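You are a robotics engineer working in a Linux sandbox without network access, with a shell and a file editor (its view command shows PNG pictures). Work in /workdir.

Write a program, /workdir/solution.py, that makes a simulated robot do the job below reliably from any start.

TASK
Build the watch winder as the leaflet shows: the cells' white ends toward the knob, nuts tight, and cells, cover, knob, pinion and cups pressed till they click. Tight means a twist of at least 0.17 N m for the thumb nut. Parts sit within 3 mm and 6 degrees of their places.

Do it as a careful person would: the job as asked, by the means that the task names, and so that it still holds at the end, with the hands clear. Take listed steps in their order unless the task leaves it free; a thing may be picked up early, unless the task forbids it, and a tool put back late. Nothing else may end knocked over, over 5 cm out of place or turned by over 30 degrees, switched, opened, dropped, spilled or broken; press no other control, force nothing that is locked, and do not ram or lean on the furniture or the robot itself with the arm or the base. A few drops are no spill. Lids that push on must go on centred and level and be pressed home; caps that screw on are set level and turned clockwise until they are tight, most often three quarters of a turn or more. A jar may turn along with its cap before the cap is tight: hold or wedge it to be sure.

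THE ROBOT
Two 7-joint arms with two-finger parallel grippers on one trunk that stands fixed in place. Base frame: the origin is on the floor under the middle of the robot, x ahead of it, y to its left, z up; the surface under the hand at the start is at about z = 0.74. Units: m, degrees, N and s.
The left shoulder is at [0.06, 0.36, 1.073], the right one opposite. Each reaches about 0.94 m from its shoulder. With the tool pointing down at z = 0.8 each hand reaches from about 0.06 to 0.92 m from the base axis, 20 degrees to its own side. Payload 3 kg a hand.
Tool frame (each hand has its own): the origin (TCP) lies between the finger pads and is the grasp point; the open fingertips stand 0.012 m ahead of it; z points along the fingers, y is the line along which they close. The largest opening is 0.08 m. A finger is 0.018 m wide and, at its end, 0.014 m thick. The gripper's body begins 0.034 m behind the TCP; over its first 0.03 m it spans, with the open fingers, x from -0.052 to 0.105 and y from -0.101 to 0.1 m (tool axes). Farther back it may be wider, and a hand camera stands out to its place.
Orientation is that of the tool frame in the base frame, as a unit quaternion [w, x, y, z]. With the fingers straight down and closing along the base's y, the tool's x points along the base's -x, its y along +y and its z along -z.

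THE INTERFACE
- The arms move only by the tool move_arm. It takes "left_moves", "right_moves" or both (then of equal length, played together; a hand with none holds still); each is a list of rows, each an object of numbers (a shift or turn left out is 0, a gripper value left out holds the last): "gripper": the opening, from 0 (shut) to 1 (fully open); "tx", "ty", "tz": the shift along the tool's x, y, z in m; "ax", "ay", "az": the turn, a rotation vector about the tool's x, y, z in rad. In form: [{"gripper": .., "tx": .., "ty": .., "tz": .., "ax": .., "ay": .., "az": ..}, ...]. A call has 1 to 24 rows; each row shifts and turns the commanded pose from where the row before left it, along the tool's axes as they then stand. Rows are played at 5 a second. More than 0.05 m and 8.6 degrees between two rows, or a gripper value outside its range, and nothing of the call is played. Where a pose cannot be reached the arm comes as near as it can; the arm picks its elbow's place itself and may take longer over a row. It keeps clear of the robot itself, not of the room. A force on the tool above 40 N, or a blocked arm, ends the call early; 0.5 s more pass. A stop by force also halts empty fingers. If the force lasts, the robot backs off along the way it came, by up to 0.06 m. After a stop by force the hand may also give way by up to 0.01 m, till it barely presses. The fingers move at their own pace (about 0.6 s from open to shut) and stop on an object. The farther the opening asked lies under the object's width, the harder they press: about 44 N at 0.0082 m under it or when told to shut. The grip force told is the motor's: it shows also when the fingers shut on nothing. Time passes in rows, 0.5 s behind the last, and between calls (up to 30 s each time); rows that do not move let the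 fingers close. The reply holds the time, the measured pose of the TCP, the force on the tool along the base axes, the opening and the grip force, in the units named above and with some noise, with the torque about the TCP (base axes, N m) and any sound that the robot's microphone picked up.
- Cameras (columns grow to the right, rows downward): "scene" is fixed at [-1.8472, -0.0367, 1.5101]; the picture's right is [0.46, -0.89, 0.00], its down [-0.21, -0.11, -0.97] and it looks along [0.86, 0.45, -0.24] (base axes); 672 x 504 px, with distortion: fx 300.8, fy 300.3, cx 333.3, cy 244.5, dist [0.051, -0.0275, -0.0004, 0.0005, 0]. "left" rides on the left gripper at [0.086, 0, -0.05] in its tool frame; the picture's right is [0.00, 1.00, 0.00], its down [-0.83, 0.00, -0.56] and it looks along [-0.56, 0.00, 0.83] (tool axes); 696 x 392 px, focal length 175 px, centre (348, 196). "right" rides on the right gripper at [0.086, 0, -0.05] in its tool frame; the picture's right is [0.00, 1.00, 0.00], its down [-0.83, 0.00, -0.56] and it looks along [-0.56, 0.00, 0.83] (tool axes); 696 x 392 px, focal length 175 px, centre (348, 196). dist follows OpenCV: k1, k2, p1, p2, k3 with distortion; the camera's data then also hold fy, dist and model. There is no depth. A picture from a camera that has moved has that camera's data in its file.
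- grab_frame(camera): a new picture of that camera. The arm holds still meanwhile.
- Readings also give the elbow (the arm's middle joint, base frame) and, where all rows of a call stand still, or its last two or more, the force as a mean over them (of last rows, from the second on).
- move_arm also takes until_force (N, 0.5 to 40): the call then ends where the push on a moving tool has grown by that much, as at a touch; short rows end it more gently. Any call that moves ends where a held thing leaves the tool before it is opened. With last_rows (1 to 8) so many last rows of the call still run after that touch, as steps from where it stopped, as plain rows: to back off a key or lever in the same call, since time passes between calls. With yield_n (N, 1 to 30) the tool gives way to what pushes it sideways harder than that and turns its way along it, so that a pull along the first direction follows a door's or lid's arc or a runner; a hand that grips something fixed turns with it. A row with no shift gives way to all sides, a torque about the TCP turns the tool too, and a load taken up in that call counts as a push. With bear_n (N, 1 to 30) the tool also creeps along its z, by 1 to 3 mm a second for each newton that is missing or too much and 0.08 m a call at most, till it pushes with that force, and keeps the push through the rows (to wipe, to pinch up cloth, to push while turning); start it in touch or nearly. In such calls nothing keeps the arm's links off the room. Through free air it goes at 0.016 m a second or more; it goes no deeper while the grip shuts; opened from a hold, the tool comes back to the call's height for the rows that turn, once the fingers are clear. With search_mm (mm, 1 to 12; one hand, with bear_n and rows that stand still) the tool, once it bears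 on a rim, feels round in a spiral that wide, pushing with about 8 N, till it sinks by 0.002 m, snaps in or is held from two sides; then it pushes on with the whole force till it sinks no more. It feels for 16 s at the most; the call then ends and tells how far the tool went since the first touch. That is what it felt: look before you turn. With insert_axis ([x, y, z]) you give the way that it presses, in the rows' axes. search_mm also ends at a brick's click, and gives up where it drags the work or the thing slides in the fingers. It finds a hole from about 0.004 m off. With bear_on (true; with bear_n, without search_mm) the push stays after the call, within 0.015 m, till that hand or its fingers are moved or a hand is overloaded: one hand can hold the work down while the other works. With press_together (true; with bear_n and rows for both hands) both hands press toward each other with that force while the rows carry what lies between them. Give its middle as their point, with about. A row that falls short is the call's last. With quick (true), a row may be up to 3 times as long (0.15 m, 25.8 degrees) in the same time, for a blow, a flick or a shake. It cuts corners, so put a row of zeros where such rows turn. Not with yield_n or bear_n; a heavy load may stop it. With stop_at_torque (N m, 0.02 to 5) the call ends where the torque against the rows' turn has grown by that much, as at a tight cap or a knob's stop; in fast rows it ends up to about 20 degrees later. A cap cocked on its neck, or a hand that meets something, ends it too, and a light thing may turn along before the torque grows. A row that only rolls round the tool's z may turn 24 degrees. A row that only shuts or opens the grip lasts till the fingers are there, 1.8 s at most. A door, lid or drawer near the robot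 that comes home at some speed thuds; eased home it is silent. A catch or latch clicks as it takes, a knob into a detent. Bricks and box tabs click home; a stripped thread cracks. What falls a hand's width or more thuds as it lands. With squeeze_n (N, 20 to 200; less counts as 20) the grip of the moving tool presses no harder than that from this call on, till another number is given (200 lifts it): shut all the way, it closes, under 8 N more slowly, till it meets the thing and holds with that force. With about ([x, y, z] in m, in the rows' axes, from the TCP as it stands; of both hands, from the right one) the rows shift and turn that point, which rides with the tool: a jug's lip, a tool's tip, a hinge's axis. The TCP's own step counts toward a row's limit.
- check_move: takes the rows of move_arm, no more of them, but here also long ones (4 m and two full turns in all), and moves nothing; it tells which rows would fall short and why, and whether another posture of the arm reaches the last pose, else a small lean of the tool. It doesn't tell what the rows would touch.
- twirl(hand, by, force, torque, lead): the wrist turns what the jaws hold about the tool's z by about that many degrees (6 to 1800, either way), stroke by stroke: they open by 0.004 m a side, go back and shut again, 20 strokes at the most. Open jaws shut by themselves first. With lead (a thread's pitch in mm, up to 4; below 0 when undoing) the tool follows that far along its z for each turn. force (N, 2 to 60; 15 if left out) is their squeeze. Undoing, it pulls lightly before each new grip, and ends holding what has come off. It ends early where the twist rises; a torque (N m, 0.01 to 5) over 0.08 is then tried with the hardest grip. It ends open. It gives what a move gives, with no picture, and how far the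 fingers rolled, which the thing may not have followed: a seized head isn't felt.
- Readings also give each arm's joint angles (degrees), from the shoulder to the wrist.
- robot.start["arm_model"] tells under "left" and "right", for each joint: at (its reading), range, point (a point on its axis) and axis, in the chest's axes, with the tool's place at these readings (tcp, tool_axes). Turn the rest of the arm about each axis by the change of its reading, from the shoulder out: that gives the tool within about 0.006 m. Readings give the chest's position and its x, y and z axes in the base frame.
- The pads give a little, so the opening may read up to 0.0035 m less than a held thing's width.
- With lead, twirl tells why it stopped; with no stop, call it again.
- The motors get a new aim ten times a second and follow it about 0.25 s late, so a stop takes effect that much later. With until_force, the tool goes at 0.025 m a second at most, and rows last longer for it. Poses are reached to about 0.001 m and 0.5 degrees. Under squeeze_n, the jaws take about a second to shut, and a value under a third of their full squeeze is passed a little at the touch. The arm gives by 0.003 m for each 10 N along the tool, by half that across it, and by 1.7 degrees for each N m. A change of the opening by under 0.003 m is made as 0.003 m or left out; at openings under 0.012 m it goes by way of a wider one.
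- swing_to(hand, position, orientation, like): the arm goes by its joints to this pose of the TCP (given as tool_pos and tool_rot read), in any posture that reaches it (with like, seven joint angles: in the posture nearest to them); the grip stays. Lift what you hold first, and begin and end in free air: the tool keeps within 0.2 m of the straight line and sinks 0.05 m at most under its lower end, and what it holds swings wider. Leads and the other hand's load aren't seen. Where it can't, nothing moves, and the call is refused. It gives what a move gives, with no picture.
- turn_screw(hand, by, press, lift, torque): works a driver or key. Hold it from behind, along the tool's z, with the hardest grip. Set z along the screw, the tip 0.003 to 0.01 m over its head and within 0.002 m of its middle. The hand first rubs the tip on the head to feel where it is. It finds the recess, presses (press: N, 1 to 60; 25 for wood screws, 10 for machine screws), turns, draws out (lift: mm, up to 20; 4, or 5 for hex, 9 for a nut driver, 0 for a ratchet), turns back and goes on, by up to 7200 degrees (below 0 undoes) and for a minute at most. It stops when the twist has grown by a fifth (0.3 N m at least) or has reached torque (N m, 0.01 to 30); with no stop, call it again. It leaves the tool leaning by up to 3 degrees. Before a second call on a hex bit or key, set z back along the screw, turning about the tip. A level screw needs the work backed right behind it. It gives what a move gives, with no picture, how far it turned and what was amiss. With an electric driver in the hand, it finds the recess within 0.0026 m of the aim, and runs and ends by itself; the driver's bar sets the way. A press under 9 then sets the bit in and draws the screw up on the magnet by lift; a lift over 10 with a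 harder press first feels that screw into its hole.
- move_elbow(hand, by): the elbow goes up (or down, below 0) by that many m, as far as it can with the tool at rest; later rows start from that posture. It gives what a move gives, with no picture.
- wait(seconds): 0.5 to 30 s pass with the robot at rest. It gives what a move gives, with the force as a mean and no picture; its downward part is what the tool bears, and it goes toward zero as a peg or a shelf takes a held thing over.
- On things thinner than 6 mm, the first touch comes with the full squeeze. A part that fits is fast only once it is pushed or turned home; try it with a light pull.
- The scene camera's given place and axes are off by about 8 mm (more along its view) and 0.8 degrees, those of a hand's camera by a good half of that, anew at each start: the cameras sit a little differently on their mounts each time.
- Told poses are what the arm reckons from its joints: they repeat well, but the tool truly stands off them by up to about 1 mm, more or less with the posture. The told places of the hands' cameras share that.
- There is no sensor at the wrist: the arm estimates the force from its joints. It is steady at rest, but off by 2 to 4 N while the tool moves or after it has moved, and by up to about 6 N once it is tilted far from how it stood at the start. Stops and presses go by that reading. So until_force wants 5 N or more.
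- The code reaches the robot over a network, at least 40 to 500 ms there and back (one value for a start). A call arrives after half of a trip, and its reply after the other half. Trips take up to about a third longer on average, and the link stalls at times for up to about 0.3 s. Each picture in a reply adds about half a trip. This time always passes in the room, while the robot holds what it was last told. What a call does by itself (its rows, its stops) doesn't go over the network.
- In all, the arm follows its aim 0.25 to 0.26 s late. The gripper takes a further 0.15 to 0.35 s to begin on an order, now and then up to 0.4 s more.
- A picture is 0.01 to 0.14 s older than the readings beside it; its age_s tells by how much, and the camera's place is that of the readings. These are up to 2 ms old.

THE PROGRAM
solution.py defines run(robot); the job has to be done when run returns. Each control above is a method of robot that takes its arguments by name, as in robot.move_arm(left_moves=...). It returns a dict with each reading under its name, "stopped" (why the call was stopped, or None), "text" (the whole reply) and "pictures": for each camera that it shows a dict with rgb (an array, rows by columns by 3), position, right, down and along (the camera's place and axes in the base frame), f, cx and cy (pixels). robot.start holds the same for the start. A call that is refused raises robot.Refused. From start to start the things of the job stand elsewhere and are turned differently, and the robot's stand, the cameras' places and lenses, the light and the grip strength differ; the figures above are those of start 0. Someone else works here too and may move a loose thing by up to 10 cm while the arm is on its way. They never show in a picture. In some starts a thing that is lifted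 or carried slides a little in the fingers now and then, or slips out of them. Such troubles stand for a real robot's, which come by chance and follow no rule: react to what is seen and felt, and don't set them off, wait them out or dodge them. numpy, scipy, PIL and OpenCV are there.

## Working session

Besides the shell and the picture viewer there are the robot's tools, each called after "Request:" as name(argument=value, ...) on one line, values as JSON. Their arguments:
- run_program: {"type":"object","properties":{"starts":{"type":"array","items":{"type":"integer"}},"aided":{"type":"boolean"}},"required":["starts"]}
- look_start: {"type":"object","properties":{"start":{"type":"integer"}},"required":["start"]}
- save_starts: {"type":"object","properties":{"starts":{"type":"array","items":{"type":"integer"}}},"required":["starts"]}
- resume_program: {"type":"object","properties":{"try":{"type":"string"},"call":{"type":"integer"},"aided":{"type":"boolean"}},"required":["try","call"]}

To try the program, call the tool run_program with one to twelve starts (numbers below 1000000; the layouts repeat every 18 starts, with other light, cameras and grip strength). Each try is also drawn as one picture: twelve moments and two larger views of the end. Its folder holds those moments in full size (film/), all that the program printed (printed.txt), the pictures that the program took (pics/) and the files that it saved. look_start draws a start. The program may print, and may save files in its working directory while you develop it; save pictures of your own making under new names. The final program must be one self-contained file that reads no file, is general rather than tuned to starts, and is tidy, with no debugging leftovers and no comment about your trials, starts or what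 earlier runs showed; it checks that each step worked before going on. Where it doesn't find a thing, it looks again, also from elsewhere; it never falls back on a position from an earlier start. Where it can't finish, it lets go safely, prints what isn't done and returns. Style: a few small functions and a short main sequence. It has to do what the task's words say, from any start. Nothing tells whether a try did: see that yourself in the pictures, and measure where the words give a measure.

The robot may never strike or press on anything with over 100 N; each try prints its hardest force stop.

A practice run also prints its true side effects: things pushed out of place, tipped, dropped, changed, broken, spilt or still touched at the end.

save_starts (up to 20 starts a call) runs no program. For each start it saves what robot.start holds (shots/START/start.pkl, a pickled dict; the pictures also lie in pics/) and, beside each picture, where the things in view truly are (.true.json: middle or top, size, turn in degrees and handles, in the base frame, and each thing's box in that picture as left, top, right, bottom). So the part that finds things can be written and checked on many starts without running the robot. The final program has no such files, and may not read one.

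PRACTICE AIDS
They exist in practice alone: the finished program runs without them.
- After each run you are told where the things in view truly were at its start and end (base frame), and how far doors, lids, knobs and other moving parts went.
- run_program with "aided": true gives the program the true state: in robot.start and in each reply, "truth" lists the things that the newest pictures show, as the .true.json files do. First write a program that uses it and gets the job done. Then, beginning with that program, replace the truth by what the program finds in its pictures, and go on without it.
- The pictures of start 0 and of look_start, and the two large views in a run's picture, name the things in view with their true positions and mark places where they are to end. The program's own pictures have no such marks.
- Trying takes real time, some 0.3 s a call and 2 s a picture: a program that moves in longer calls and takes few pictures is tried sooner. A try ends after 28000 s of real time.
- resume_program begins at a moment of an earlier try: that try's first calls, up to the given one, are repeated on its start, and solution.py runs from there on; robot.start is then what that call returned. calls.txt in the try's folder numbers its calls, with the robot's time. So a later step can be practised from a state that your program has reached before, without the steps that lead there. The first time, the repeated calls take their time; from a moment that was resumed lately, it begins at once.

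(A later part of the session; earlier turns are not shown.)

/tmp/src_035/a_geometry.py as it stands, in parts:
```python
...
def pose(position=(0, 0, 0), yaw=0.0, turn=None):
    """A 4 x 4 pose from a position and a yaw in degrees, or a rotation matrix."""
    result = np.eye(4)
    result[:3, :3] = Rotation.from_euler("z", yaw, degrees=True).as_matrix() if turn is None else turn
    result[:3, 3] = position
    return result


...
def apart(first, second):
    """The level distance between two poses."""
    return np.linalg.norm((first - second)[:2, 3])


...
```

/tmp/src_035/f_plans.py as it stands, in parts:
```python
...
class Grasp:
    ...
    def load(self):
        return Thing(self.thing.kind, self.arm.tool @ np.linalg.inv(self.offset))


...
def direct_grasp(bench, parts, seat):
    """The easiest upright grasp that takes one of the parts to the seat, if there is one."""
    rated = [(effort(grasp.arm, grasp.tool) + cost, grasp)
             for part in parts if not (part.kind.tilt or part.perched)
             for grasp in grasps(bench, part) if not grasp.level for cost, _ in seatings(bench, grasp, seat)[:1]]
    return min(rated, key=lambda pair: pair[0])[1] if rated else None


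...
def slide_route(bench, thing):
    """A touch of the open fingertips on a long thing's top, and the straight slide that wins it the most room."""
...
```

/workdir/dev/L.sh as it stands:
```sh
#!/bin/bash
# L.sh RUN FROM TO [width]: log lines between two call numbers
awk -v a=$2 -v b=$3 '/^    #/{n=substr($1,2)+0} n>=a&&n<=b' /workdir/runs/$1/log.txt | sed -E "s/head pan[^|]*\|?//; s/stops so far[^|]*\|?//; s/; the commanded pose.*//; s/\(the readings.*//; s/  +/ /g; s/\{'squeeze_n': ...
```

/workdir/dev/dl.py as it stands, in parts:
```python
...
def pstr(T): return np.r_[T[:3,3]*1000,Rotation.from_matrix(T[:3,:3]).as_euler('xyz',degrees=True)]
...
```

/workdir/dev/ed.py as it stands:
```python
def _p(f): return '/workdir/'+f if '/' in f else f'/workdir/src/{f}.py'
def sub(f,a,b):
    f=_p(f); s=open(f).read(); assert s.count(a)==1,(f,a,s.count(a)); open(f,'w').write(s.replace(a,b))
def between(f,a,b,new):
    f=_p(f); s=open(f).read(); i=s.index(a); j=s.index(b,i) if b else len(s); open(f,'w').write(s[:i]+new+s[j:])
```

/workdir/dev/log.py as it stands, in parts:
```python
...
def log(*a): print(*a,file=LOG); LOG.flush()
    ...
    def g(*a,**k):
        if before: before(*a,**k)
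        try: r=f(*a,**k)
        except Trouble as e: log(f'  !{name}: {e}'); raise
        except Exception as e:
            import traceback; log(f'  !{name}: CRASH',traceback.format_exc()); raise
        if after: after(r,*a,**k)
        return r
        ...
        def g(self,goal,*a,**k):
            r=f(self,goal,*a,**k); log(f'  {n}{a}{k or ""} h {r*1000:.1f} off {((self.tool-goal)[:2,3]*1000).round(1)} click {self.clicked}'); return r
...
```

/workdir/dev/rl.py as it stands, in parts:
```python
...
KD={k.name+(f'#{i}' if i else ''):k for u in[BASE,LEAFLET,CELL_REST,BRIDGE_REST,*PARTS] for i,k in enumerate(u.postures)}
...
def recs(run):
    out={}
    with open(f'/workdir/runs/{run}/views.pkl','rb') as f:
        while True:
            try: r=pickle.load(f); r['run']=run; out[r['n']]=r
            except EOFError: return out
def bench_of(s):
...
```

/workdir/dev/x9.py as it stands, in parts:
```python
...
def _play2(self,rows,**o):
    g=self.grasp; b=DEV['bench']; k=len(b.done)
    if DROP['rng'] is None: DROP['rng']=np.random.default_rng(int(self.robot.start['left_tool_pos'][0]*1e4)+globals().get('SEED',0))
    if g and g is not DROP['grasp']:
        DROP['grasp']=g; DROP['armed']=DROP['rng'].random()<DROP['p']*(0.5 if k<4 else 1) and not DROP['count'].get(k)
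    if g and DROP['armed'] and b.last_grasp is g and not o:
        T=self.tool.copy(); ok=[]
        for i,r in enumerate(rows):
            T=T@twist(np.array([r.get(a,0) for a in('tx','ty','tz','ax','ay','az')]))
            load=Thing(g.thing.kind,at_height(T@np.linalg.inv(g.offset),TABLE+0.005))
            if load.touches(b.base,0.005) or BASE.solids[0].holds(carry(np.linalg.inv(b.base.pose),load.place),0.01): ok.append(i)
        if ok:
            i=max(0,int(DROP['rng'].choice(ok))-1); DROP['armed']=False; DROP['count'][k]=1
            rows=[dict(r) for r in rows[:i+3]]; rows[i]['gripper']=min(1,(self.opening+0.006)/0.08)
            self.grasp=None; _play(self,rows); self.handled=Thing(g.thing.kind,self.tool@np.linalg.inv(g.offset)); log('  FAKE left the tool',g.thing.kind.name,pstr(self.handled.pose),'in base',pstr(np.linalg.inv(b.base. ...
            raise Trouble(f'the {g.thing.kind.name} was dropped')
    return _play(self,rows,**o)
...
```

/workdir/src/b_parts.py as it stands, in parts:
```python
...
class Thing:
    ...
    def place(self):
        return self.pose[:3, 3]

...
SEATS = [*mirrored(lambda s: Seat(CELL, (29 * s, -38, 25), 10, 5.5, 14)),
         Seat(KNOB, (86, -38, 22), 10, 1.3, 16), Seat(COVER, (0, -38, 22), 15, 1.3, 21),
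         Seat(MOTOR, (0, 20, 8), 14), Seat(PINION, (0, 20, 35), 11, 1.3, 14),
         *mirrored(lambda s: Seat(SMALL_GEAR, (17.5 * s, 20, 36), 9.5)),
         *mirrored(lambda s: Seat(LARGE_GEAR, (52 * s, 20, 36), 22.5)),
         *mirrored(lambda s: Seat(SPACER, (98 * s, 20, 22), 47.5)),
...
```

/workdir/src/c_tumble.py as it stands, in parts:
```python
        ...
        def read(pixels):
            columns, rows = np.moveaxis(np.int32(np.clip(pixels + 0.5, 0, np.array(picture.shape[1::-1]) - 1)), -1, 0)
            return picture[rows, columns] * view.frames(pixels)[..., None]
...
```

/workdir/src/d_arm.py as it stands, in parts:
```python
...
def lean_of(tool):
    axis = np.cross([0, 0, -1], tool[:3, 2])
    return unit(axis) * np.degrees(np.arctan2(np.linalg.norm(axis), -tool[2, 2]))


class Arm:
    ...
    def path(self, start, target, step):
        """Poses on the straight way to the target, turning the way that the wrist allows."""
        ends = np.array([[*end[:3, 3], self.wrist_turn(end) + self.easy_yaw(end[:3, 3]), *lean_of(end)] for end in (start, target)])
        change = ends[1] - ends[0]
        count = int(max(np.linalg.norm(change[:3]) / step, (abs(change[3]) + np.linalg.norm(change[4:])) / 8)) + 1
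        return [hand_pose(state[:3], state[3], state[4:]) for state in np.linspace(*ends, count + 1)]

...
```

```bash
cd /workdir/dev; for d in ../runs/036_*; do echo "== $(basename $d)"; grep -E "FAKE|INSPECT|^  !fit" $d/log.txt | sed -E 's/  +/ /g; s/\[ /[/g; s/FAKE left the tool/FAKE/; s/\[[^]]*\] in base//; s/ dyaw -?[0-9]+//' | cut -c1-140 | awk '/!fit/{if($0~/dropped/)next} {print}' | head -22; done
```

```text
== 036_start112
 FAKE spacer  [97.3 19.7 84.9 -0.2 0.1 0. ]
 INSPECT 544 596 spacer [609.6 -159.6] -> spacer [620.2 -141.7 763. -0.4 0.3 -89.7] true [0.3 -1.2 -1. ] h 29 tilt 0
 !fit: no hand can bring the spacer nearer
 INSPECT 636 697 spacer [609.6 -159.6] -> spacer [620.2 -141.9 762.6 -0.6 0.4 -150.3] true [1.1 -0.5 -0.6] h 29 tilt 0
 !fit: no hand can bring the spacer nearer
 INSPECT 736 792 spacer [609.6 -159.6] -> spacer [620.4 -142. 762.9 0. 0.5 -106.9] true [0.4 -1.3 -0.9] h 29 tilt 0
 !fit: no hand can bring the spacer nearer
 INSPECT 832 890 spacer [609.6 -159.6] -> spacer [620.2 -141.9 762.9 -0.4 -0.7 131.9] true [0.7 1. -0.9] h 29 tilt 0
 !fit: no hand can bring the spacer nearer
== 036_start113
 INSPECT 57 68 bridge [492.1 -31.8] -> bridge [491.3 -33.8 754.9 0.2 0. 89.2] true [1.8 -0.7 -0.8] h 6 tilt 0
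 !fit: the knob slipped out of the fingers
 INSPECT 226 238 knob [770.5 -205.8] -> knob [802. -219.2 740. 0. 0. 0. ] no truth
 FAKE cup  [51.5 19.2 85.2 0.2 -0. 0.2]
 INSPECT 872 899 cup [666. -130.8] -> cup#1 [694.7 -260.6 741.3 -5.8 -0. -55.9] true [-1.1 5.7 -8.8] h 74 tilt 84
 !fit: the fingers did not close on the cup
 INSPECT 952 1005 cup#1 [694.6 -259.6] -> nothing true [59.3 23.5 1. ] h 27 tilt 0
 !fit: the cup is not to be seen
 INSPECT 1076 1130 cup [746.7 -297.1] -> nothing no truth
 !fit: the cup is not to be seen
 INSPECT 1171 1226 cup [746.7 -297.1] -> nothing no truth
 !fit: the cup is not to be seen
 INSPECT 1265 1315 cup [746.7 -297.1] -> nothing no truth
 !fit: the cup is not to be seen
 INSPECT 1351 1404 cup [746.7 -297.1] -> nothing no truth
 !fit: the cup is not to be seen
== 036_start114
 FAKE cell  [-94.2 -32.8 87.1 0.4 -0.3 31. ]
 INSPECT 104 127 cell [643.8 75.9] -> cell [697.5 245.5 740. 0. 0. -14.1] true [0.4 0.6 -2. ] h 19 tilt 155
 FAKE cover  [-72.6 10.8 86.5 0.3 0.3 -8.6]
 INSPECT 274 285 cover [686.4 53.9] -> cover#3 [808.1 61.2 736.7 0.5 -6.6 -16. ] true [1.2 0.1 3.2] h 21 tilt 0
 INSPECT 307 319 cover#3 [810. 395.] -> cover [810.3 396.4 740.6 2.1 0.1 165.2] true [-0.5 -0.8 -0.6] h 21 tilt 0
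 FAKE bridge  [-2.1 -29.8 86.3 -0.4 -0.2 0.6]
 INSPECT 704 720 bridge [646.6 -17.3] -> bridge [584. -13.6 739.5 0.4 -0.1 97.4] true [0.6 -0. 0.5] h 6 tilt 180
 INSPECT 731 743 bridge [586.9 16.1] -> bridge [589.9 14.5 740. -0. 0. 97.9] true [-0.6 -0.1 -0. ] h 6 tilt 180
 INSPECT 754 771 bridge [585.7 -15.4] -> bridge [588.2 -14.5 739.9 -0.9 0. 97.6] true [0.5 0.1 0.1] h 6 tilt 180
 INSPECT 783 795 bridge [583.6 15.5] -> bridge [584.4 12.2 740.2 0.2 0. 97.8] no truth
 INSPECT 806 823 bridge [588.3 -17.9] -> bridge [590.4 -16.8 740. -1.2 0.1 97.3] true [-0.2 0.4 -0. ] h 6 tilt 180
 INSPECT 838 850 bridge [585.8 13.6] -> bridge [587.5 10.5 739.8 -0.2 0.1 97.8] no truth
 INSPECT 861 873 bridge [582.9 40.2] -> bridge [585.4 37.1 739.9 0.1 0. 98. ] true [-0.1 0.4 0.1] h 6 tilt 180
 INSPECT 884 896 bridge [589.2 7.3] -> bridge [590. 9.3 740.1 -0.2 0. 97.8] true [-0.3 0.1 -0.1] h 6 tilt 180
 INSPECT 907 919 bridge [585.8 38.9] -> bridge [588.1 36. 739.8 -0.2 0.1 98. ] no truth
 INSPECT 929 941 bridge [584.4 6.2] -> bridge [585.4 5.7 740.1 0.1 -0. 97.7] true [0.3 0.4 -0.1] h 6 tilt 180
 INSPECT 952 966 bridge [589.5 -23.8] -> bridge [590.9 -22.1 739.9 -1. 0. 97.2] no truth
 INSPECT 980 992 bridge [586.2 7.9] -> bridge [587.5 7. 739.7 -0. 0.1 97.7] true [-0.1 -0.5 0.3] h 6 tilt 180
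 INSPECT 1003 1015 bridge [583. 36.4] -> bridge [585.8 33.1 740.1 0.2 0.1 97.7] no truth
 !fit: the bridge could not be taken up
 INSPECT 1055 1067 bridge [589.6 3.3] -> bridge [590.6 3.5 740.1 0. 0.1 97.5] true [-0.6 -0.3 -0.1] h 6 tilt 180
 INSPECT 1078 1090 bridge [586.9 33. ] -> bridge [588.3 28.9 739.8 0.1 0.1 97.5] no truth
== 036_start115
 FAKE small gear  [-57.9 -46.1 86.5 -0.1 0.1 -8.7]
 INSPECT 386 397 small gear [651.2 94.7] -> small gear [619.5 101.6 740. 0. 0. 0. ] true [0.5 0.4 0. ] h 13 tilt 0
 !fit: no hand can bring the small gear nearer
 INSPECT 432 443 small gear [651.2 94.7] -> small gear [619.6 101.6 740. 0. 0. 0. ] true [0.4 0.4 0. ] h 13 tilt 0
 !fit: no hand can bring the small gear nearer
 INSPECT 478 489 small gear [651.2 94.7] -> small gear [619.7 101.7 740. 0. 0. 0. ] true [0.3 0.3 0. ] h 13 tilt 0
 !fit: no hand can bring the small gear nearer
 INSPECT 525 536 small gear [651.2 94.7] -> small gear [619.9 101.8 740. 0. 0. 0. ] true [0.1 0.2 0. ] h 13 tilt 0
 !fit: no hand can bring the small gear nearer
== 036_start116
 FAKE cell  [-73.9 35.5 86. 0.1 -0.1 54.1]
 INSPECT 108 120 cell [609.2 -59.8] -> cell [694.2 4.2 740.8 0. -0.8 -178.8] true [1.2 0.2 -1.8] h 17 tilt 13
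 FAKE motor  [-32.2 4. 84.9 -0.1 -0.1 -3. ]
 INSPECT 301 354 motor [574.4 -98.1] -> motor [562.2 -66. 763. 0.8 -1.4 -86.9] true [-1.1 -1.2 -1. ] h 38 tilt 0
 INSPECT 375 387 motor [645. 35.] -> motor [645.3 34.8 740. 0. 0. 179.3] true [0.3 -0.2 0. ] h 38 tilt 0
 !fit: the large gear slipped out of the fingers
 INSPECT 559 570 large gear [576.6 91.5] -> large gear [580.9 91.3 740. 0. 0. 0. ] true [0.1 -0.3 0. ] h 32 tilt 0
 FAKE spacer  [-23.2 -5.4 85.1 -0.2 -0. 1.8]
 INSPECT 685 725 spacer [564. -106.2] -> spacer [560.4 -74.8 762.6 -0.7 0.3 149.4] true [0.3 0.4 -0.6] h 29 tilt 0
 !fit: no hand can bring the spacer nearer
 INSPECT 760 817 spacer [564. -106.2] -> spacer [560.6 -74.8 762.6 0.9 -0.5 -60.5] true [-0.2 -0.7 -0.6] h 29 tilt 0
 !fit: no hand can bring the spacer nearer
 INSPECT 850 893 spacer [564. -106.2] -> spacer [560.6 -74.5 762.3 -0.5 -0.8 96.5] true [-0.5 0.7 -0.3] h 29 tilt 0
 !fit: no hand can bring the spacer nearer
 INSPECT 932 988 spacer [564. -106.2] -> spacer [560.8 -74.9 762.3 -1.2 0.8 84.4] true [-0.1 0.8 -0.3] h 29 tilt 0
 !fit: no hand can bring the spacer nearer
== 036_start117
 FAKE knob  [103.5 -40.5 87.3 0.2 0.3 -7. ]
 INSPECT 203 216 knob [572.1 -283.7] -> knob [566.8 -310.2 740. 0. 0. 0. ] no truth
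 FAKE large gear  [51.3 20.1 86. 0.3 0. 0.2]
 INSPECT 461 521 large gear [634.5 -233.8] -> large gear [686. -185.5 751.8 31.3 -12.3 108. ] true [-6.6 -14.8 -8.2] h 59 tilt 33
 INSPECT 542 554 large gear [690. -370.] -> large gear [690.8 -370. 740. 0. 0. 0. ] true [-0.8 -0. 0. ] h 32 tilt 0
 FAKE spacer  [97.9 19.2 85.9 -0. 0.2 0. ]
 INSPECT 660 687 spacer [629.8 -281.3] -> spacer [624. -269.5 762.7 0. 0.7 -41.8] no truth
 INSPECT 708 720 spacer [630. -355.] -> spacer [629.5 -354.9 740. 0. 0. 0. ] true [-0.5 -0.1 0. ] h 29 tilt 0
 FAKE silver watch  [66.1 16.5 123. -0. -0.2 -2.5]
 INSPECT 1185 1239 silver watch [627.4 -248.9] -> nothing true [9.4 -201.2 -123.2] h 37 tilt 180
 !fit: the silver watch is not to be seen
 INSPECT 1274 1330 silver watch [627.4 -248.9] -> silver watch [688.8 -177.5 753.9 -28.5 -0.2 -111.2] true [155.2 -187.9 -118.4] h 37 tilt 1
 !fit: the silver watch is not where it was
 INSPECT 1367 1417 silver watch [690.2 -175.5] -> nothing true [157.6 -188.6 -118.4] h 37 tilt 180
 !fit: the silver watch is not to be seen
 INSPECT 1452 1507 silver watch [690.2 -175.5] -> nothing true [157.6 -188.6 -118.4] h 37 tilt 180
 !fit: the silver watch is not to be seen
== 036_start118
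 FAKE motor  [-48.9 2.6 85.3 -0.2 0. 0.4]
 INSPECT 250 307 motor [528. -81.] -> motor [514.5 -43.4 762.6 0. -0.6 -89.7] true [-0.4 -0.4 -0.6] h 38 tilt 0
 INSPECT 329 341 motor [480. 50.] -> motor [479. 50.1 740. 0. 0. 1.1] true [-0. 0.9 0. ] h 38 tilt 0
 FAKE large gear  [-51.4 19. 86.9 0.4 -0.1 -0.1]
 INSPECT 535 564 large gear [543.1 -79.8] -> large gear#1 [536.1 3.2 740. 0. 0. -59.1] true [-0.2 -10.5 -18. ] h 63 tilt 123
 !fit: the fingers did not close on the large gear
 INSPECT 614 671 large gear#1 [536.4 2.3] -> large gear#1 [539.5 13.8 740. 0. 0. -67.6] true [0.5 -11.5 -20. ] h 66 tilt 122
 !fit: the fingers did not close on the large gear
 INSPECT 718 742 large gear#1 [539.9 12.5] -> large gear#1 [545.6 14.1 740. 0. 0. -73.8] true [-0. -11.1 -20. ] h 66 tilt 122
 !fit: the fingers did not close on the large gear
 INSPECT 786 827 large gear#1 [545.6 15.1] -> large gear#1 [552.7 13.1 739.2 -0.4 -0.7 -67.7] true [-0.1 -10.4 -19.3] h 66 tilt 122
 !fit: the fingers did not close on the large gear
== 036_start119
 FAKE pinion  [-82.5 6.1 86. -0.1 0.2 8. ]
 INSPECT 272 296 pinion [627.4 21.8] -> pinion#3 [620.7 97.5 740. 0. 0. -141. ] true [-0.6 -0.2 -3. ] h 21 tilt 102
 INSPECT 318 335 pinion [652.6 165.6] -> pinion#1 [635.6 175.5 740. 0. 0. -120.9] true [-0.1 -0.7 -3. ] h 21 tilt 102
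 INSPECT 356 368 pinion [630. 177.7] -> pinion#1 [613.8 149.5 740. 0. 0. 61.1] true [0.1 -1.3 -3. ] h 21 tilt 102
 INSPECT 390 408 pinion [633.9 137.8] -> pinion [632. 139.3 740. 0. 0. 0. ] true [-0. -0.3 0. ] h 14 tilt 0
 FAKE small gear  [18. 19.3 86.8 -0.2 0. -0.3]
 INSPECT 481 519 small gear [652. -75.7] -> small gear#1 [657.2 -145.1 762. -0.5 -0.2 -78.6] true [-0.7 -3.1 -6. ] h 27 tilt 113
 !fit: the fingers did not close on the small gear
 INSPECT 571 596 small gear#1 [657.2 -145.3] -> small gear#1 [655.6 -139.9 762.4 -0.5 0.2 -72.2] true [-0.9 -3.4 -7.4] h 30 tilt 111
 !fit: the fingers did not close on the small gear
 INSPECT 643 655 small gear#1 [655.1 -139.6] -> small gear#1 [656.9 -139.3 761.5 -1.4 0.6 -68. ] true [-0.4 -2.8 -6.6] h 30 tilt 111
 INSPECT 678 691 small gear#1 [525. -145.] -> small gear#1 [527.5 -146.2 740. 0. 0. -3.1] true [-0.3 -2.9 -7. ] h 30 tilt 111
 INSPECT 749 761 small gear [525. -301.5] -> small gear [526.6 -302.8 740. 0. 0. 0. ] true [0.4 -0.2 0. ] h 13 tilt 0
 FAKE large gear  [52.4 18.2 87.2 -0.2 -0.1 -0.1]
 INSPECT 840 853 large gear [653.8 -111.4] -> large gear#1 [621.8 -106.6 769.4 -42.1 -1. -72.1] true [-1.4 10.2 -8.9] h 62 tilt 81
 INSPECT 874 887 large gear#1 [555. -265.] -> large gear#1 [553.5 -264.1 740. 0. 0. -119. ] true [-0.7 -11.3 -20. ] h 66 tilt 122
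 INSPECT 948 960 large gear [570.3 -280.5] -> large gear [571.4 -278.5 740. 0. 0. 0. ] true [-0.4 0.5 0. ] h 32 tilt 0
 FAKE bridge  [1. 20.1 86.3 0. 0.2 0.1]
 INSPECT 1128 1140 bridge [649.2 -59.6] -> bridge [621.8 -62.8 762.1 -0.6 -0.1 -83.3] true [-0.8 0.3 -0.1] h 6 tilt 180
 !fit: no hand can bring the bridge nearer
 INSPECT 1175 1187 bridge [649.2 -59.6] -> bridge [622. -62.9 762. 0.4 0.1 96.7] true [0.9 -0.2 0. ] h 6 tilt 180
 !fit: no hand can bring the bridge nearer
== 036_start120
 FAKE small gear  [0.3 12.6 86. -0.2 0. 1.8]
 INSPECT 338 379 small gear [652.2 -73.7] -> small gear [661.2 -34. 762.9 1.5 -1.1 44.4] true [-0.8 0.8 -0.9] h 13 tilt 0
 !fit: no hand can bring the small gear nearer
 INSPECT 419 475 small gear [652.2 -73.7] -> small gear [661.1 -34. 762.8 -1.1 -1.5 143.3] true [0.9 0.7 -0.8] h 13 tilt 0
 INSPECT 497 509 small gear [660. 95.] -> small gear [659.7 92.4 740. 0. 0. 0. ] true [0.3 -0.4 0. ] h 13 tilt 0
 FAKE large gear  [9.6 -16.2 87.7 -0.2 0. 5. ]
 INSPECT 638 697 large gear [678.9 -60.6] -> large gear [694.3 -20.8 783.7 0.2 0.1 -151.8] true [-0.1 -0.9 -0.7] h 32 tilt 0
 INSPECT 721 737 large gear [675. 110.] -> large gear [673.6 111.2 740. 0. 0. 0. ] true [0.4 -0.2 0. ] h 32 tilt 0
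 FAKE cup  [-98.9 48.2 100.9 0.3 -0.2 -9.2]
 INSPECT 1160 1172 cup [624.7 -173.7] -> cup [621. -189.7 758.8 44.2 0.3 -34.9] true [-1.4 -24.4 -10.8] h 67 tilt 43
 INSPECT 1209 1221 cup [600. -265.] -> cup [600.4 -265.2 740. 0. 0. 0. ] true [-0.4 1.2 0. ] h 27 tilt 0
 FAKE silver watch  [51.1 20.5 126.1 -0.4 -0.4 -0. ]
 INSPECT 1340 1366 silver watch [639.3 -23.6] -> nothing no truth
 !fit: the silver watch is not to be seen
 INSPECT 1407 1463 silver watch [639.3 -23.6] -> nothing no truth
 !fit: the silver watch is not to be seen
 INSPECT 1501 1541 silver watch [639.3 -23.6] -> silver watch [641.4 -61.5 817.1 -9.8 -45.9 98.9] true [-28.5 6.1 -10. ] h 79 tilt 47
 INSPECT 1569 1582 silver watch [645. 110.] -> silver watch [644.9 109.8 740. 0. 0. 0. ] true [0.1 1.2 0. ] h 37 tilt 0
== 036_start121
 FAKE cover  [-58.7 12.3 85.5 0.1 0.3 13.4]
 INSPECT 228 239 cover [694.5 77.1] -> cover [701.5 130.9 762.3 1.2 -0.3 140.6] true [-0.3 -0.4 -0.3] h 21 tilt 0
 INSPECT 260 272 cover [675. 200.] -> cover [675.2 201.3 741. -1.3 0.4 74.4] true [0.6 0.4 -1. ] h 21 tilt 0
 FAKE motor  [0.4 18.8 85.4 -0.3 -0. 0.2]
 INSPECT 382 393 motor [727.1 29.1] -> motor#2 [714.3 -12.1 763. -0.1 -0.7 -159.3] true [-1.2 -4. -1. ] h 20 tilt 90
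 INSPECT 414 426 motor#2 [675. 200.] -> motor#2 [667.8 202.2 740. 0. 0. -118.4] true [-1.2 -3.8 0. ] h 20 tilt 90
 INSPECT 447 459 motor [675.8 291.4] -> motor [672.5 288.4 740. 0. 0. 60.4] true [0.4 -1.5 0. ] h 38 tilt 0
 FAKE large gear  [51.7 19.4 87.2 -0.2 -0.1 -0.1]
 INSPECT 618 631 large gear [744.3 -13.3] -> large gear#1 [825.4 -54.5 738.8 -0.9 -0.1 -174.3] true [-0.8 -11.1 -19. ] h 66 tilt 122
 !fit: no hand can bring the large gear nearer
 INSPECT 668 693 large gear [744.3 -13.3] -> large gear#1 [825.4 -54.6 738.8 -0.8 -0.6 -173.8] true [-1. -11.4 -18.9] h 66 tilt 122
 !fit: no hand can bring the large gear nearer
 INSPECT 733 758 large gear [744.3 -13.3] -> large gear#1 [825.2 -54.5 738.5 -0.9 -0.3 -173.9] true [-1.1 -11.1 -18.7] h 66 tilt 122
 !fit: no hand can bring the large gear nearer
 INSPECT 799 811 large gear [744.3 -13.3] -> large gear#1 [825.4 -54.4 738.9 -1. 0.5 -173.5] true [-0.7 -11. -19.1] h 66 tilt 122
 !fit: no hand can bring the large gear nearer
== 036_start122
 FAKE small gear  [-81.8 30.6 85.9 0.2 0.1 10.8]
 INSPECT 367 390 small gear [737.7 87.8] -> small gear#1 [691.9 234.9 740. 0. 0. -15.2] true [-0.1 -3. -6. ] h 27 tilt 112
 INSPECT 411 424 small gear [687.9 301.4] -> small gear [686.4 305.1 740. 0. 0. 0. ] true [-0.4 -0.1 0. ] h 13 tilt 0
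 !fit: the large gear met something on its way down
 INSPECT 524 536 large gear [705. 215.] -> large gear [706.3 215.2 740. 0. 0. 0. ] true [-0.3 -0.2 0. ] h 32 tilt 0
 FAKE large gear  [-51.7 20.7 86.6 -0. -0.2 0.3]
 INSPECT 626 679 large gear [728.3 57.4] -> large gear#1 [696.7 87. 760.6 -1. -0.8 -121.6] true [-0.9 -10.2 -22.7] h 74 tilt 122
 !fit: the fingers did not close on the large gear
 INSPECT 726 780 large gear#1 [697.1 86.7] -> large gear#1 [704.5 100.1 760.8 -0.5 -0.4 -90.5] true [0.1 -10.3 -18.9] h 66 tilt 122
 INSPECT 801 813 large gear#1 [705. 185.] -> large gear#1 [704.9 186. 738.5 -0.7 -0.2 -150. ] true [0. -11.4 -18.6] h 66 tilt 122
 INSPECT 834 847 large gear [689.5 319.1] -> large gear [691. 317.5 740. 0. 0. 0. ] true [0. -0.5 0. ] h 32 tilt 0
 FAKE bridge  [-4.2 5.5 86.4 -0.2 0.1 -1.3]
 INSPECT 1017 1029 bridge [715.2 9.5] -> bridge [693.5 15. 782.4 -5.6 -0.2 -89.3] true [0. 0.7 -2.4] h 10 tilt 5
 INSPECT 1041 1053 bridge [691.2 210.1] -> bridge [694.8 198.1 752.6 -0.1 6.7 91.4] true [1.3 -0.1 -12.6] h 31 tilt 7
== 036_start123
 FAKE pinion  [-39.2 47.5 85.9 0.1 0.1 -15.3]
 INSPECT 287 298 pinion [582.2 109.4] -> pinion [566.2 127.7 740. 0. 0. 0. ] true [-0.2 0.3 0. ] h 14 tilt 0
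 !fit: no hand can bring the pinion nearer
 INSPECT 333 344 pinion [582.2 109.4] -> pinion [566.1 127.6 740. 0. 0. 0. ] true [-0.1 0.4 0. ] h 14 tilt 0
 !fit: no hand can bring the pinion nearer
 INSPECT 379 390 pinion [582.2 109.4] -> pinion [566.1 127.6 740. 0. 0. 0. ] true [-0.1 0.4 0. ] h 14 tilt 0
 !fit: no hand can bring the pinion nearer
 INSPECT 423 434 pinion [582.2 109.4] -> pinion [566.2 127.7 740. 0. 0. 0. ] true [-0.2 0.3 0. ] h 14 tilt 0
 !fit: no hand can bring the pinion nearer
```

```bash
cd /workdir/dev; ./L.sh 036_start118 564 580 170 | sed -E 's/ j \[[^]]*\]//'; ./L.sh 036_start119 519 535 170 | sed -E 's/ j \[[^]]*\]//' | tail -12;  ./L.sh 036_start113 899 917 170 | sed -E 's/ j \[[^]]*\]//'; cat v2.py k3.py
```

```text
 #564 look left
 INSPECT 535 564 large gear [543.1 -79.8] -> large gear#1 [536.1 3.2 740. 0. 0. -59.1] true [ -0.2 -10.5 -18. ] h 63 dyaw 0 tilt 123
FIT 9 large gear call 564 clock 956 real 1038
 approach large gear#1 right [536.1 3.2 740. 0. 0. -59.1] lean 30 strain [0.15 0. 0.78 0.5 0. ]
 #565 960.0 l 2 [504.7 27.6 890.2] yaw -2.1 lean 0.3 F [0, -1, -1] w 79.8 g 0.1 
 #566 963.6 l 15 [ 349. 550.2 1050.4] yaw 0.0 lean 0.5 F [0, -2, -1] w 79.8 g 0.1 
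 #567 967.4 r 16 [532.1 0.6 889.3] yaw 91.1 lean 30.1 F [1, 0, -1] w 52.9 g 0.0 
 #568 look right
 #569 968.5 r 2 [531.6 -0.8 890.6] yaw 90.5 lean 30.0 F [1, -3, 0] w 52.9 g 0.1 
 #570 972.1 r 15{'until_force': 8} [532.4 -0.6 818.8] yaw 90.4 lean 30.1 F [1, -2, 2] w 52.9 g 0.0 
 #571 look right
 there True large gear#1 [536.4 2.3 740. 0. 0. -59. ] agree 0.81 true [ -1.2 -10.3 -18. ] h 63 dyaw 107 tilt 123
 #572 975.4 r 12{'until_force': 8} [531.3 -0.5 764.9] yaw 91.5 lean 29.9 F [0, -3, 1] w 52.9 g 0.1 
 #573 976.1 r 1 [531.4 -0.8 763.6] yaw 91.0 lean 30.0 F [1, -2, 2] w 52.9 g 0.1 
 #574 976.9 r 1 [531.3 -0.6 764.4] yaw 90.9 lean 30.2 F [1, 0, 1] w 52.9 g 0.1 
 #575 977.7 r 1 [532. 0.1 764.6] yaw 91.0 lean 30.0 F [1, -1, 0] w 52.9 g 0.1 
 #576 978.5 r 1 [531.3 -0.8 764.7] yaw 91.0 lean 29.8 F [0, -2, 0] w 52.9 g 0.1 
 #577 979.2 r 1 [531.3 -0.7 764.8] yaw 91.0 lean 30.0 F [0, -2, 0] w 52.9 g 0.0 
 #578 980.9 r 1 [532.6 2.4 771. ] yaw 90.6 lean 29.8 F [-2, 0, 15] w 25.8 g 43.8 
 #579 983.5 r 1 [532.8 5.5 775.9] yaw 90.7 lean 29.6 F [1, -1, 3] w 33.1 g 0.0 
 #580 984.9 r 4 [532.6 -1.3 794.4] yaw 90.4 lean 29.9 F [-1, -3, 0] w 33.1 g 0.0 
 !fit: the fingers did not close on the large gear
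 there True small gear#1 [ 657.2 -145.3 762. -0.5 -0.2 -78. ] agree 0.87 true [-1. -3. -6.] h 27 dyaw -6 tilt 113
 #527 1095.2 r 13{'until_force': 8} [ 654.4 -145.4 780.5] yaw 102.1 lean 10.3 F [-2, 1, 0] w 27.8 g 0.0 
 #528 1096.2 r 1 [ 655.4 -145.8 780.8] yaw 102.1 lean 9.9 F [-2, 1, 1] w 27.8 g 0.1 
 #529 1097.3 r 1 [ 654.6 -145.8 780.9] yaw 102.2 lean 10.4 F [0, 1, 1] w 27.8 g 0.0 
 #530 1098.3 r 1 [ 654.7 -145.8 781. ] yaw 102.1 lean 10.3 F [0, 1, 1] w 27.8 g 0.1 
 #531 1099.9 r 1 [ 654.8 -145.6 781.4] yaw 102.2 lean 10.3 F [1, 1, 2] w 12.7 g 34.9 
 #532 1101.3 r 1 [ 654.7 -145.7 781.3] yaw 101.7 lean 10.4 F [-2, 0, 1] w 19.8 g 0.0 
 #533 1103.0 r 4 [ 655.1 -146.5 811.4] yaw 101.7 lean 10.4 F [-2, 1, 2] w 19.8 g 0.0 
 !fit: the fingers did not close on the small gear
 #534 1104.2 r 2 [ 655.1 -146.5 889.6] yaw 101.8 lean 10.2 F [-1, 0, 0] w 19.8 g 0.1 
 #535 1108.8 r 15 [ 351.1 -550.4 1050. ] yaw 0.0 lean 0.4 F [-2, 1, 1] w 19.8 g 0.0 
 straighten left
 #899 look right
 INSPECT 872 899 cup [ 666. -130.8] -> cup#1 [ 694.7 -260.6 741.3 -5.8 -0. -55.9] true [-1.1 5.7 -8.8] h 74 dyaw 0 tilt 84
FIT 15 cup call 899 clock 1705 real 1822
 approach cup#1 right [ 694.7 -260.6 741.3 -5.8 -0. -55.9] lean 6 strain [0.48 0. 0.24 0.48 0. ]
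 #900 1716.3 r 3 [ 697.1 -256.2 888.9] yaw 134.0 lean 0.3 F [-1, 1, 1] w 79.7 g 0.1 
 #901 1718.1 r 2 [ 696.5 -258.4 891.2] yaw 124.4 lean 5.8 F [-1, 2, 0] w 35.2 g 0.0 
 #902 look right
 #903 1720.1 r 2 [ 696.6 -258.3 889.7] yaw 123.7 lean 5.8 F [-1, 1, 0] w 35.2 g 0.1 
 #904 1723.6 r 13{'until_force': 8} [ 697. -258.5 824.9] yaw 123.7 lean 5.8 F [0, 2, 1] w 35.2 g 0.1 
 #905 look right
 there True cup#1 [ 694.6 -259.6 741.3 -5.8 -0.1 -56.3] agree 0.82 true [-0.3 5.2 -8.8] h 74 dyaw 20 tilt 84
 #906 1727.6 r 12{'until_force': 8} [ 696.9 -257.5 770.5] yaw 123.7 lean 5.8 F [0, 2, 0] w 35.2 g 0.1 
 #907 1728.7 r 1 [ 698. -258.4 769.9] yaw 123.3 lean 5.8 F [-1, 2, 1] w 35.2 g 0.0 
 #908 1729.7 r 1 [ 696.5 -258.9 769.6] yaw 123.8 lean 5.8 F [0, 2, 1] w 35.2 g 0.1 
 #909 1730.8 r 1 [ 697.1 -257.8 770.2] yaw 123.8 lean 5.8 F [0, 3, 0] w 35.2 g 0.0 
 #910 1732.2 r 1 [ 697.5 -257.7 771.9] yaw 123.7 lean 5.7 F [0, 1, 4] w 12.5 g 32.1 
 #911 1733.7 r 1 [ 696.5 -257.1 770. ] yaw 123.8 lean 5.9 F [0, 2, 2] w 19.5 g 0.4 
 #912 1735.3 r 4 [ 696.6 -257.5 800.5] yaw 123.8 lean 5.7 F [1, 2, -1] w 19.5 g 0.5 
 !fit: the fingers did not close on the cup
 #913 1736.9 r 3 [ 696.7 -258.2 890. ] yaw 123.7 lean 5.8 F [-1, 2, 0] w 19.5 g 0.2 
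 #914 1741.2 r 17 [ 348.9 -548.2 1049.9] yaw -0.1 lean 0.3 F [1, 2, 1] w 19.5 g 0.3 
 #915 1743.6 l 4 [398.7 470.2 930. ] yaw -0.1 lean 14.4 F [-1, 1, 1] w 80.0 g 0.1 
 #916 look left
 #917 1747.3 l 8 [402.2 189.9 930.3] yaw 0.0 lean 15.4 F [-1, 1, 1] w 80.0 g 0.0 
from rl import *
# v2.py run n n n ... : whole views with all believed things drawn
run=sys.argv[1]; R=recs(run); ims=[]
for n in map(int,sys.argv[2:]):
    n=max(x for x in R if x<=n); b=bench_of(R[n]['state']); v=view_of(R[n],b); im=v.image[...,::-1].copy()
    for t in [*b.things(),*b.loads()]:
        for q in outline(t,v,[])[1]: cv2.circle(im,(int(q[0]*16),int(q[1]*16)),6,(0,255,0),-1,cv2.LINE_AA,4)
    cv2.putText(im,f'{run} {n}',(2,12),0,0.45,(0,255,255)); ims.append(im)
sheet(ims,2)
from rl import *
import re
def plan(b,things,extra=(),g=0.003):
    im=np.full((int(0.62/g),int(1.0/g),3),60,np.uint8); f=lambda p:np.int32(np.c_[0.45-p[:,1],0.9-p[:,0]]/g)
    cv2.polylines(im,[f(b.table.corners[:4])],True,(255,0,0))
    for t in [*things,*extra]: cv2.polylines(im,[cv2.convexHull(f(carry(t.pose,t.kind.corners)))],True,(0,255,255) if t in extra else (0,255,0))
    return im
if __name__=='__main__':
  ims=[]
  for s in (0,1,2,5,6,8,9,10,12,15,3):
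    run=f'033_start{s}'; R=recs(run)
    a,z=[map(int,l.split()[1:3]) for l in open(f'/workdir/runs/{run}/log.txt') if re.match(r' INSPECT \d+ \d+ bridge',l)][-1]
    if s==3: a=397
    b=bench_of(R[max(n for n in R if n<=a)]['state']); V=[view_of(R[n],b) for n in sorted(R) if a-36<n<=a and R[n]['tool'][2,3]>0.92]
    rest=[r for r in b.rests if r.kind is BRIDGE_REST][0]; p0=rest.pose; update_stock(b,V); ag=measure(Thing(rest.kind,rest.pose),b.chart(V).nearest(rest),b.things(rest))
    for n in sorted(R)[::-1]:
        b2=bench_of(R[n]['state'])
        if b2.parts(BRIDGE): break
    br=b2.parts(BRIDGE)[0]; b.done=SEATS[:12]; b.loose=[br]+[t for t in b.loose if t.kind.upright in [x.kind for x in SEATS[13:]]]
    t=time.time(); out=[]; ex=[Thing(BRIDGE,br.pose)]
    for k in range(4):
        f=first_to_move(b,br)
        if any(grasps(b,f,SLANTS)): out.append('grasp '+f.kind.name); break
        h,p=slide_route(b,br)
        if not h: out.append(None); break
        out.append((h.arm.name,round(np.linalg.norm(lean_of(h.tool))),pstr(p)[:2].round())); br.pose=p@br.pose; ex.append(Thing(BRIDGE,br.pose))
    print(s,len(V),'rest moved',pstr(np.linalg.inv(p0)@rest.pose)[[0,1,5]].round(1),round(ag,2),out,round(time.time()-t,1))
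    ims.append(plan(b,b.things(),ex)); cv2.putText(ims[-1],str(s),(4,14),0,0.5,(255,255,255))
  sheet(ims,4)
```

```bash
cd /workdir/dev; cp -r ../src /tmp/src_036; cat > g1.py <<'E'
from rl import *
import re
# cases: (key, state, kind name, pose) for every inspected thing
out=[]
for d in sorted(d for p in sys.argv[1:] for d in glob.glob(f'/workdir/runs/{p}_*')):
    run=os.path.basename(d); R=recs(run); last=None
    for m in re.finditer(r' INSPECT (\d+) (\d+) .*? -> ([a-z #\d]+) \[(.*?)\]',open(d+'/log.txt').read()):
        v=np.array(m[4].split(),float); T=pose(v[:3]/1000,turn=Rotation.from_euler('xyz',v[3:],degrees=True).as_matrix())
        if m[3] not in KD or (run<'034' and 'cover#' in m[3]): continue
        if last and last[0]==m[3] and apart(last[1],T)<(0.07 if m[3]=='bridge' else 0.003): continue
        last=m[3],T; s=dict(R[max(n for n in R if n<=int(m[2]))]['state']); nm=m[3].split('#')[0]
        s['things']=[(n,p) for n,p in s['things'] if not(n.split('#')[0]==nm and apart(np.array(p),T)<0.06) and n in KD]
        out.append((f'{run[:3]}_{run[9:]}:{m[2]}',s,m[3],T))
pickle.dump(out,open('/tmp/cases.pkl','wb')); print(len(out))
E
python3 g1.py 032 033 034 035 036; cat > g2.py <<'E'
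from rl import *
import dl
from multiprocessing import Pool
C=pickle.load(open('/tmp/cases.pkl','rb'))
def case(i):
    key,s,n,T=C[i]; b=bench_of(s); x=Thing(KD[n],T); b.loose.append(x); return b,x
def f(i):
    b,x=case(i); t0=time.time(); res=[]
    def rel(b,g,p): res.append(f"{'self' if g.thing is x else g.thing.kind.name} {g.arm.name[0]} lean {np.linalg.norm(lean_of(g.tool)):.0f} off {(g.offset[:3,3]*1000).round()} w {g.width*1000:.0f} tip {np.degrees(np.arccos(min(1,p[2,2]))):.0f}")
    def sl(b,t):
        h,w=slide_route(b,t) if t.kind.long else (None,None); res.append(f'SLIDE {pstr(w)[:2].round()}' if h else 'NONE')
    dl.relocate=rel; dl.slide=sl; seat=next(s for s in SEATS[len(b.done):]+SEATS if s.kind is x.kind.upright)
    if direct_grasp(b,[x],seat): res.append('direct')
    else: (stand_up if x.kind.tilt and not x.perched else shift)(b,x,seat)
    return i,f"{i:3} {C[i][0]:13}{C[i][2]:13} z{x.place[2]*1000-740:.0f} t{np.degrees(np.arccos(min(1,x.pose[2,2]))):.0f}",res[0],time.time()-t0
if __name__=='__main__':
    with Pool(2) as P: L=P.map(f,eval(sys.argv[2]) if len(sys.argv)>2 else range(len(C)),1)
    pickle.dump(L,open(sys.argv[1],'wb'))
    for i,a,r,t in L:
        if len(L)<40 or r[:4] not in('self','dire') or t>20: print(a,r,f'{t:.0f}s')
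E
export OMP_NUM_THREADS=1 OPENBLAS_NUM_THREADS=1; time timeout 570 python3 g2.py /tmp/g_old.pkl
```

```text
Traceback (most recent call last):
  File "/workdir/dev/g1.py", line 8, in <module>
    v=np.array(m[4].split(),float); T=pose(v[:3]/1000,turn=Rotation.from_euler('xyz',v[3:],degrees=True).as_matrix())
                                                           ~~~~~~~~~~~~~~~~~~~^^^^^^^^^^^^^^^^^^^^^^^^^^
  File "scipy/spatial/transform/_rotation.pyx", line 1428, in scipy.spatial.transform._rotation.Rotation.from_euler
  File "scipy/spatial/transform/_rotation.pyx", line 541, in scipy.spatial.transform._rotation._format_angles
ValueError: Expected `angles` to be at most 2-dimensional with width equal to number of axes specified, got (0,) for shape
Traceback (most recent call last):
  File "/workdir/dev/g2.py", line 4, in <module>
    C=pickle.load(open('/tmp/cases.pkl','rb'))
                  ~~~~^^^^^^^^^^^^^^^^^^^^^^^
FileNotFoundError: [Errno 2] No such file or directory: '/tmp/cases.pkl'

real	0m1.214s
user	0m1.151s
sys	0m0.040s
```

```bash
cd /workdir/dev; python3 - <<'E'
from ed import *
sub('dev/g1.py',"        v=np.array(m[4]","        if m[3] not in KD: continue\n        v=np.array(m[4]")
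E
python3 g1.py 032 033 034 035 036; export OMP_NUM_THREADS=1 OPENBLAS_NUM_THREADS=1; time timeout 570 python3 g2.py /tmp/g_old.pkl
```

```text
255
  1 032_10:233   cover         z0 t0 large gear l lean 0 off [ 0.  0. 22.] w 15 tip 0 0s
 34 032_6:302    small gear#2  z0 t0 spacer l lean 0 off [ 0.  0. 27.] w 16 tip 0 3s
 35 032_9:507    bridge        z1 t0 SLIDE [111. 178.] 4s
 38 033_0:464    cover         z8 t8 SLIDE [71. 55.] 4s
 49 033_17:322   bridge        z0 t0 SLIDE [-59.   8.] 2s
 59 033_3:513    cover         z0 t0 SLIDE [-28.  35.] 2s
 63 033_5:505    cover         z0 t0 SLIDE [33. 84.] 2s
 73 033_9:470    cover         z0 t0 SLIDE [-60.  -7.] 3s
 74 034_0:168    cover         z1 t1 SLIDE [56. 50.] 2s
 76 034_0:265    cover         z0 t1 SLIDE [43. 61.] 2s
 80 034_0:463    bridge        z14 t0 SLIDE [ -57. -233.] 2s
 96 034_1:752    bridge        z8 t4 SLIDE [-3. 45.] 3s
 99 034_10:111   cover#2       z4 t11 large gear l lean 0 off [ 0.  0. 22.] w 15 tip 0 1s
117 034_15:370   cover         z1 t0 motor r lean 10 off [ 0.  0. 31.] w 24 tip 0 1s
118 034_15:482   cover#3       z0 t0 cell r lean 10 off [ 0.  0. 14.] w 14 tip 0 1s
122 034_15:793   bridge        z0 t0 SLIDE [  13. -149.] 1s
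135 034_2:630    bridge        z0 t0 SLIDE [  13. -149.] 2s
147 034_4:613    bridge        z0 t0 SLIDE [ 37. 161.] 1s
160 034_6:593    cover#3       z-2 t16 SLIDE [  1. -90.] 2s
161 034_9:140    cover         z1 t0 SLIDE [-2. 30.] 3s
179 035_103:424  large gear#1  z0 t0 NONE 1s
191 036_112:596  spacer        z23 t0 NONE 16s
198 036_114:720  bridge        z-0 t0 SLIDE [ 4. 30.] 3s
199 036_114:1273 bridge        z0 t0 SLIDE [ 8. 59.] 3s
201 036_115:397  small gear    z0 t0 NONE 13s
206 036_116:725  spacer        z23 t1 NONE 22s
230 036_119:1140 bridge        z22 t1 NONE 1s
231 036_120:379  small gear    z23 t2 NONE 15s
244 036_121:631  large gear#1  z-1 t1 NONE 2s
252 036_122:1029 bridge        z42 t6 SLIDE [ -2. 195.] 7s
254 036_123:298  pinion        z0 t0 NONE 12s
real	1m27.526s
user	2m41.214s
sys	0m0.116s
```

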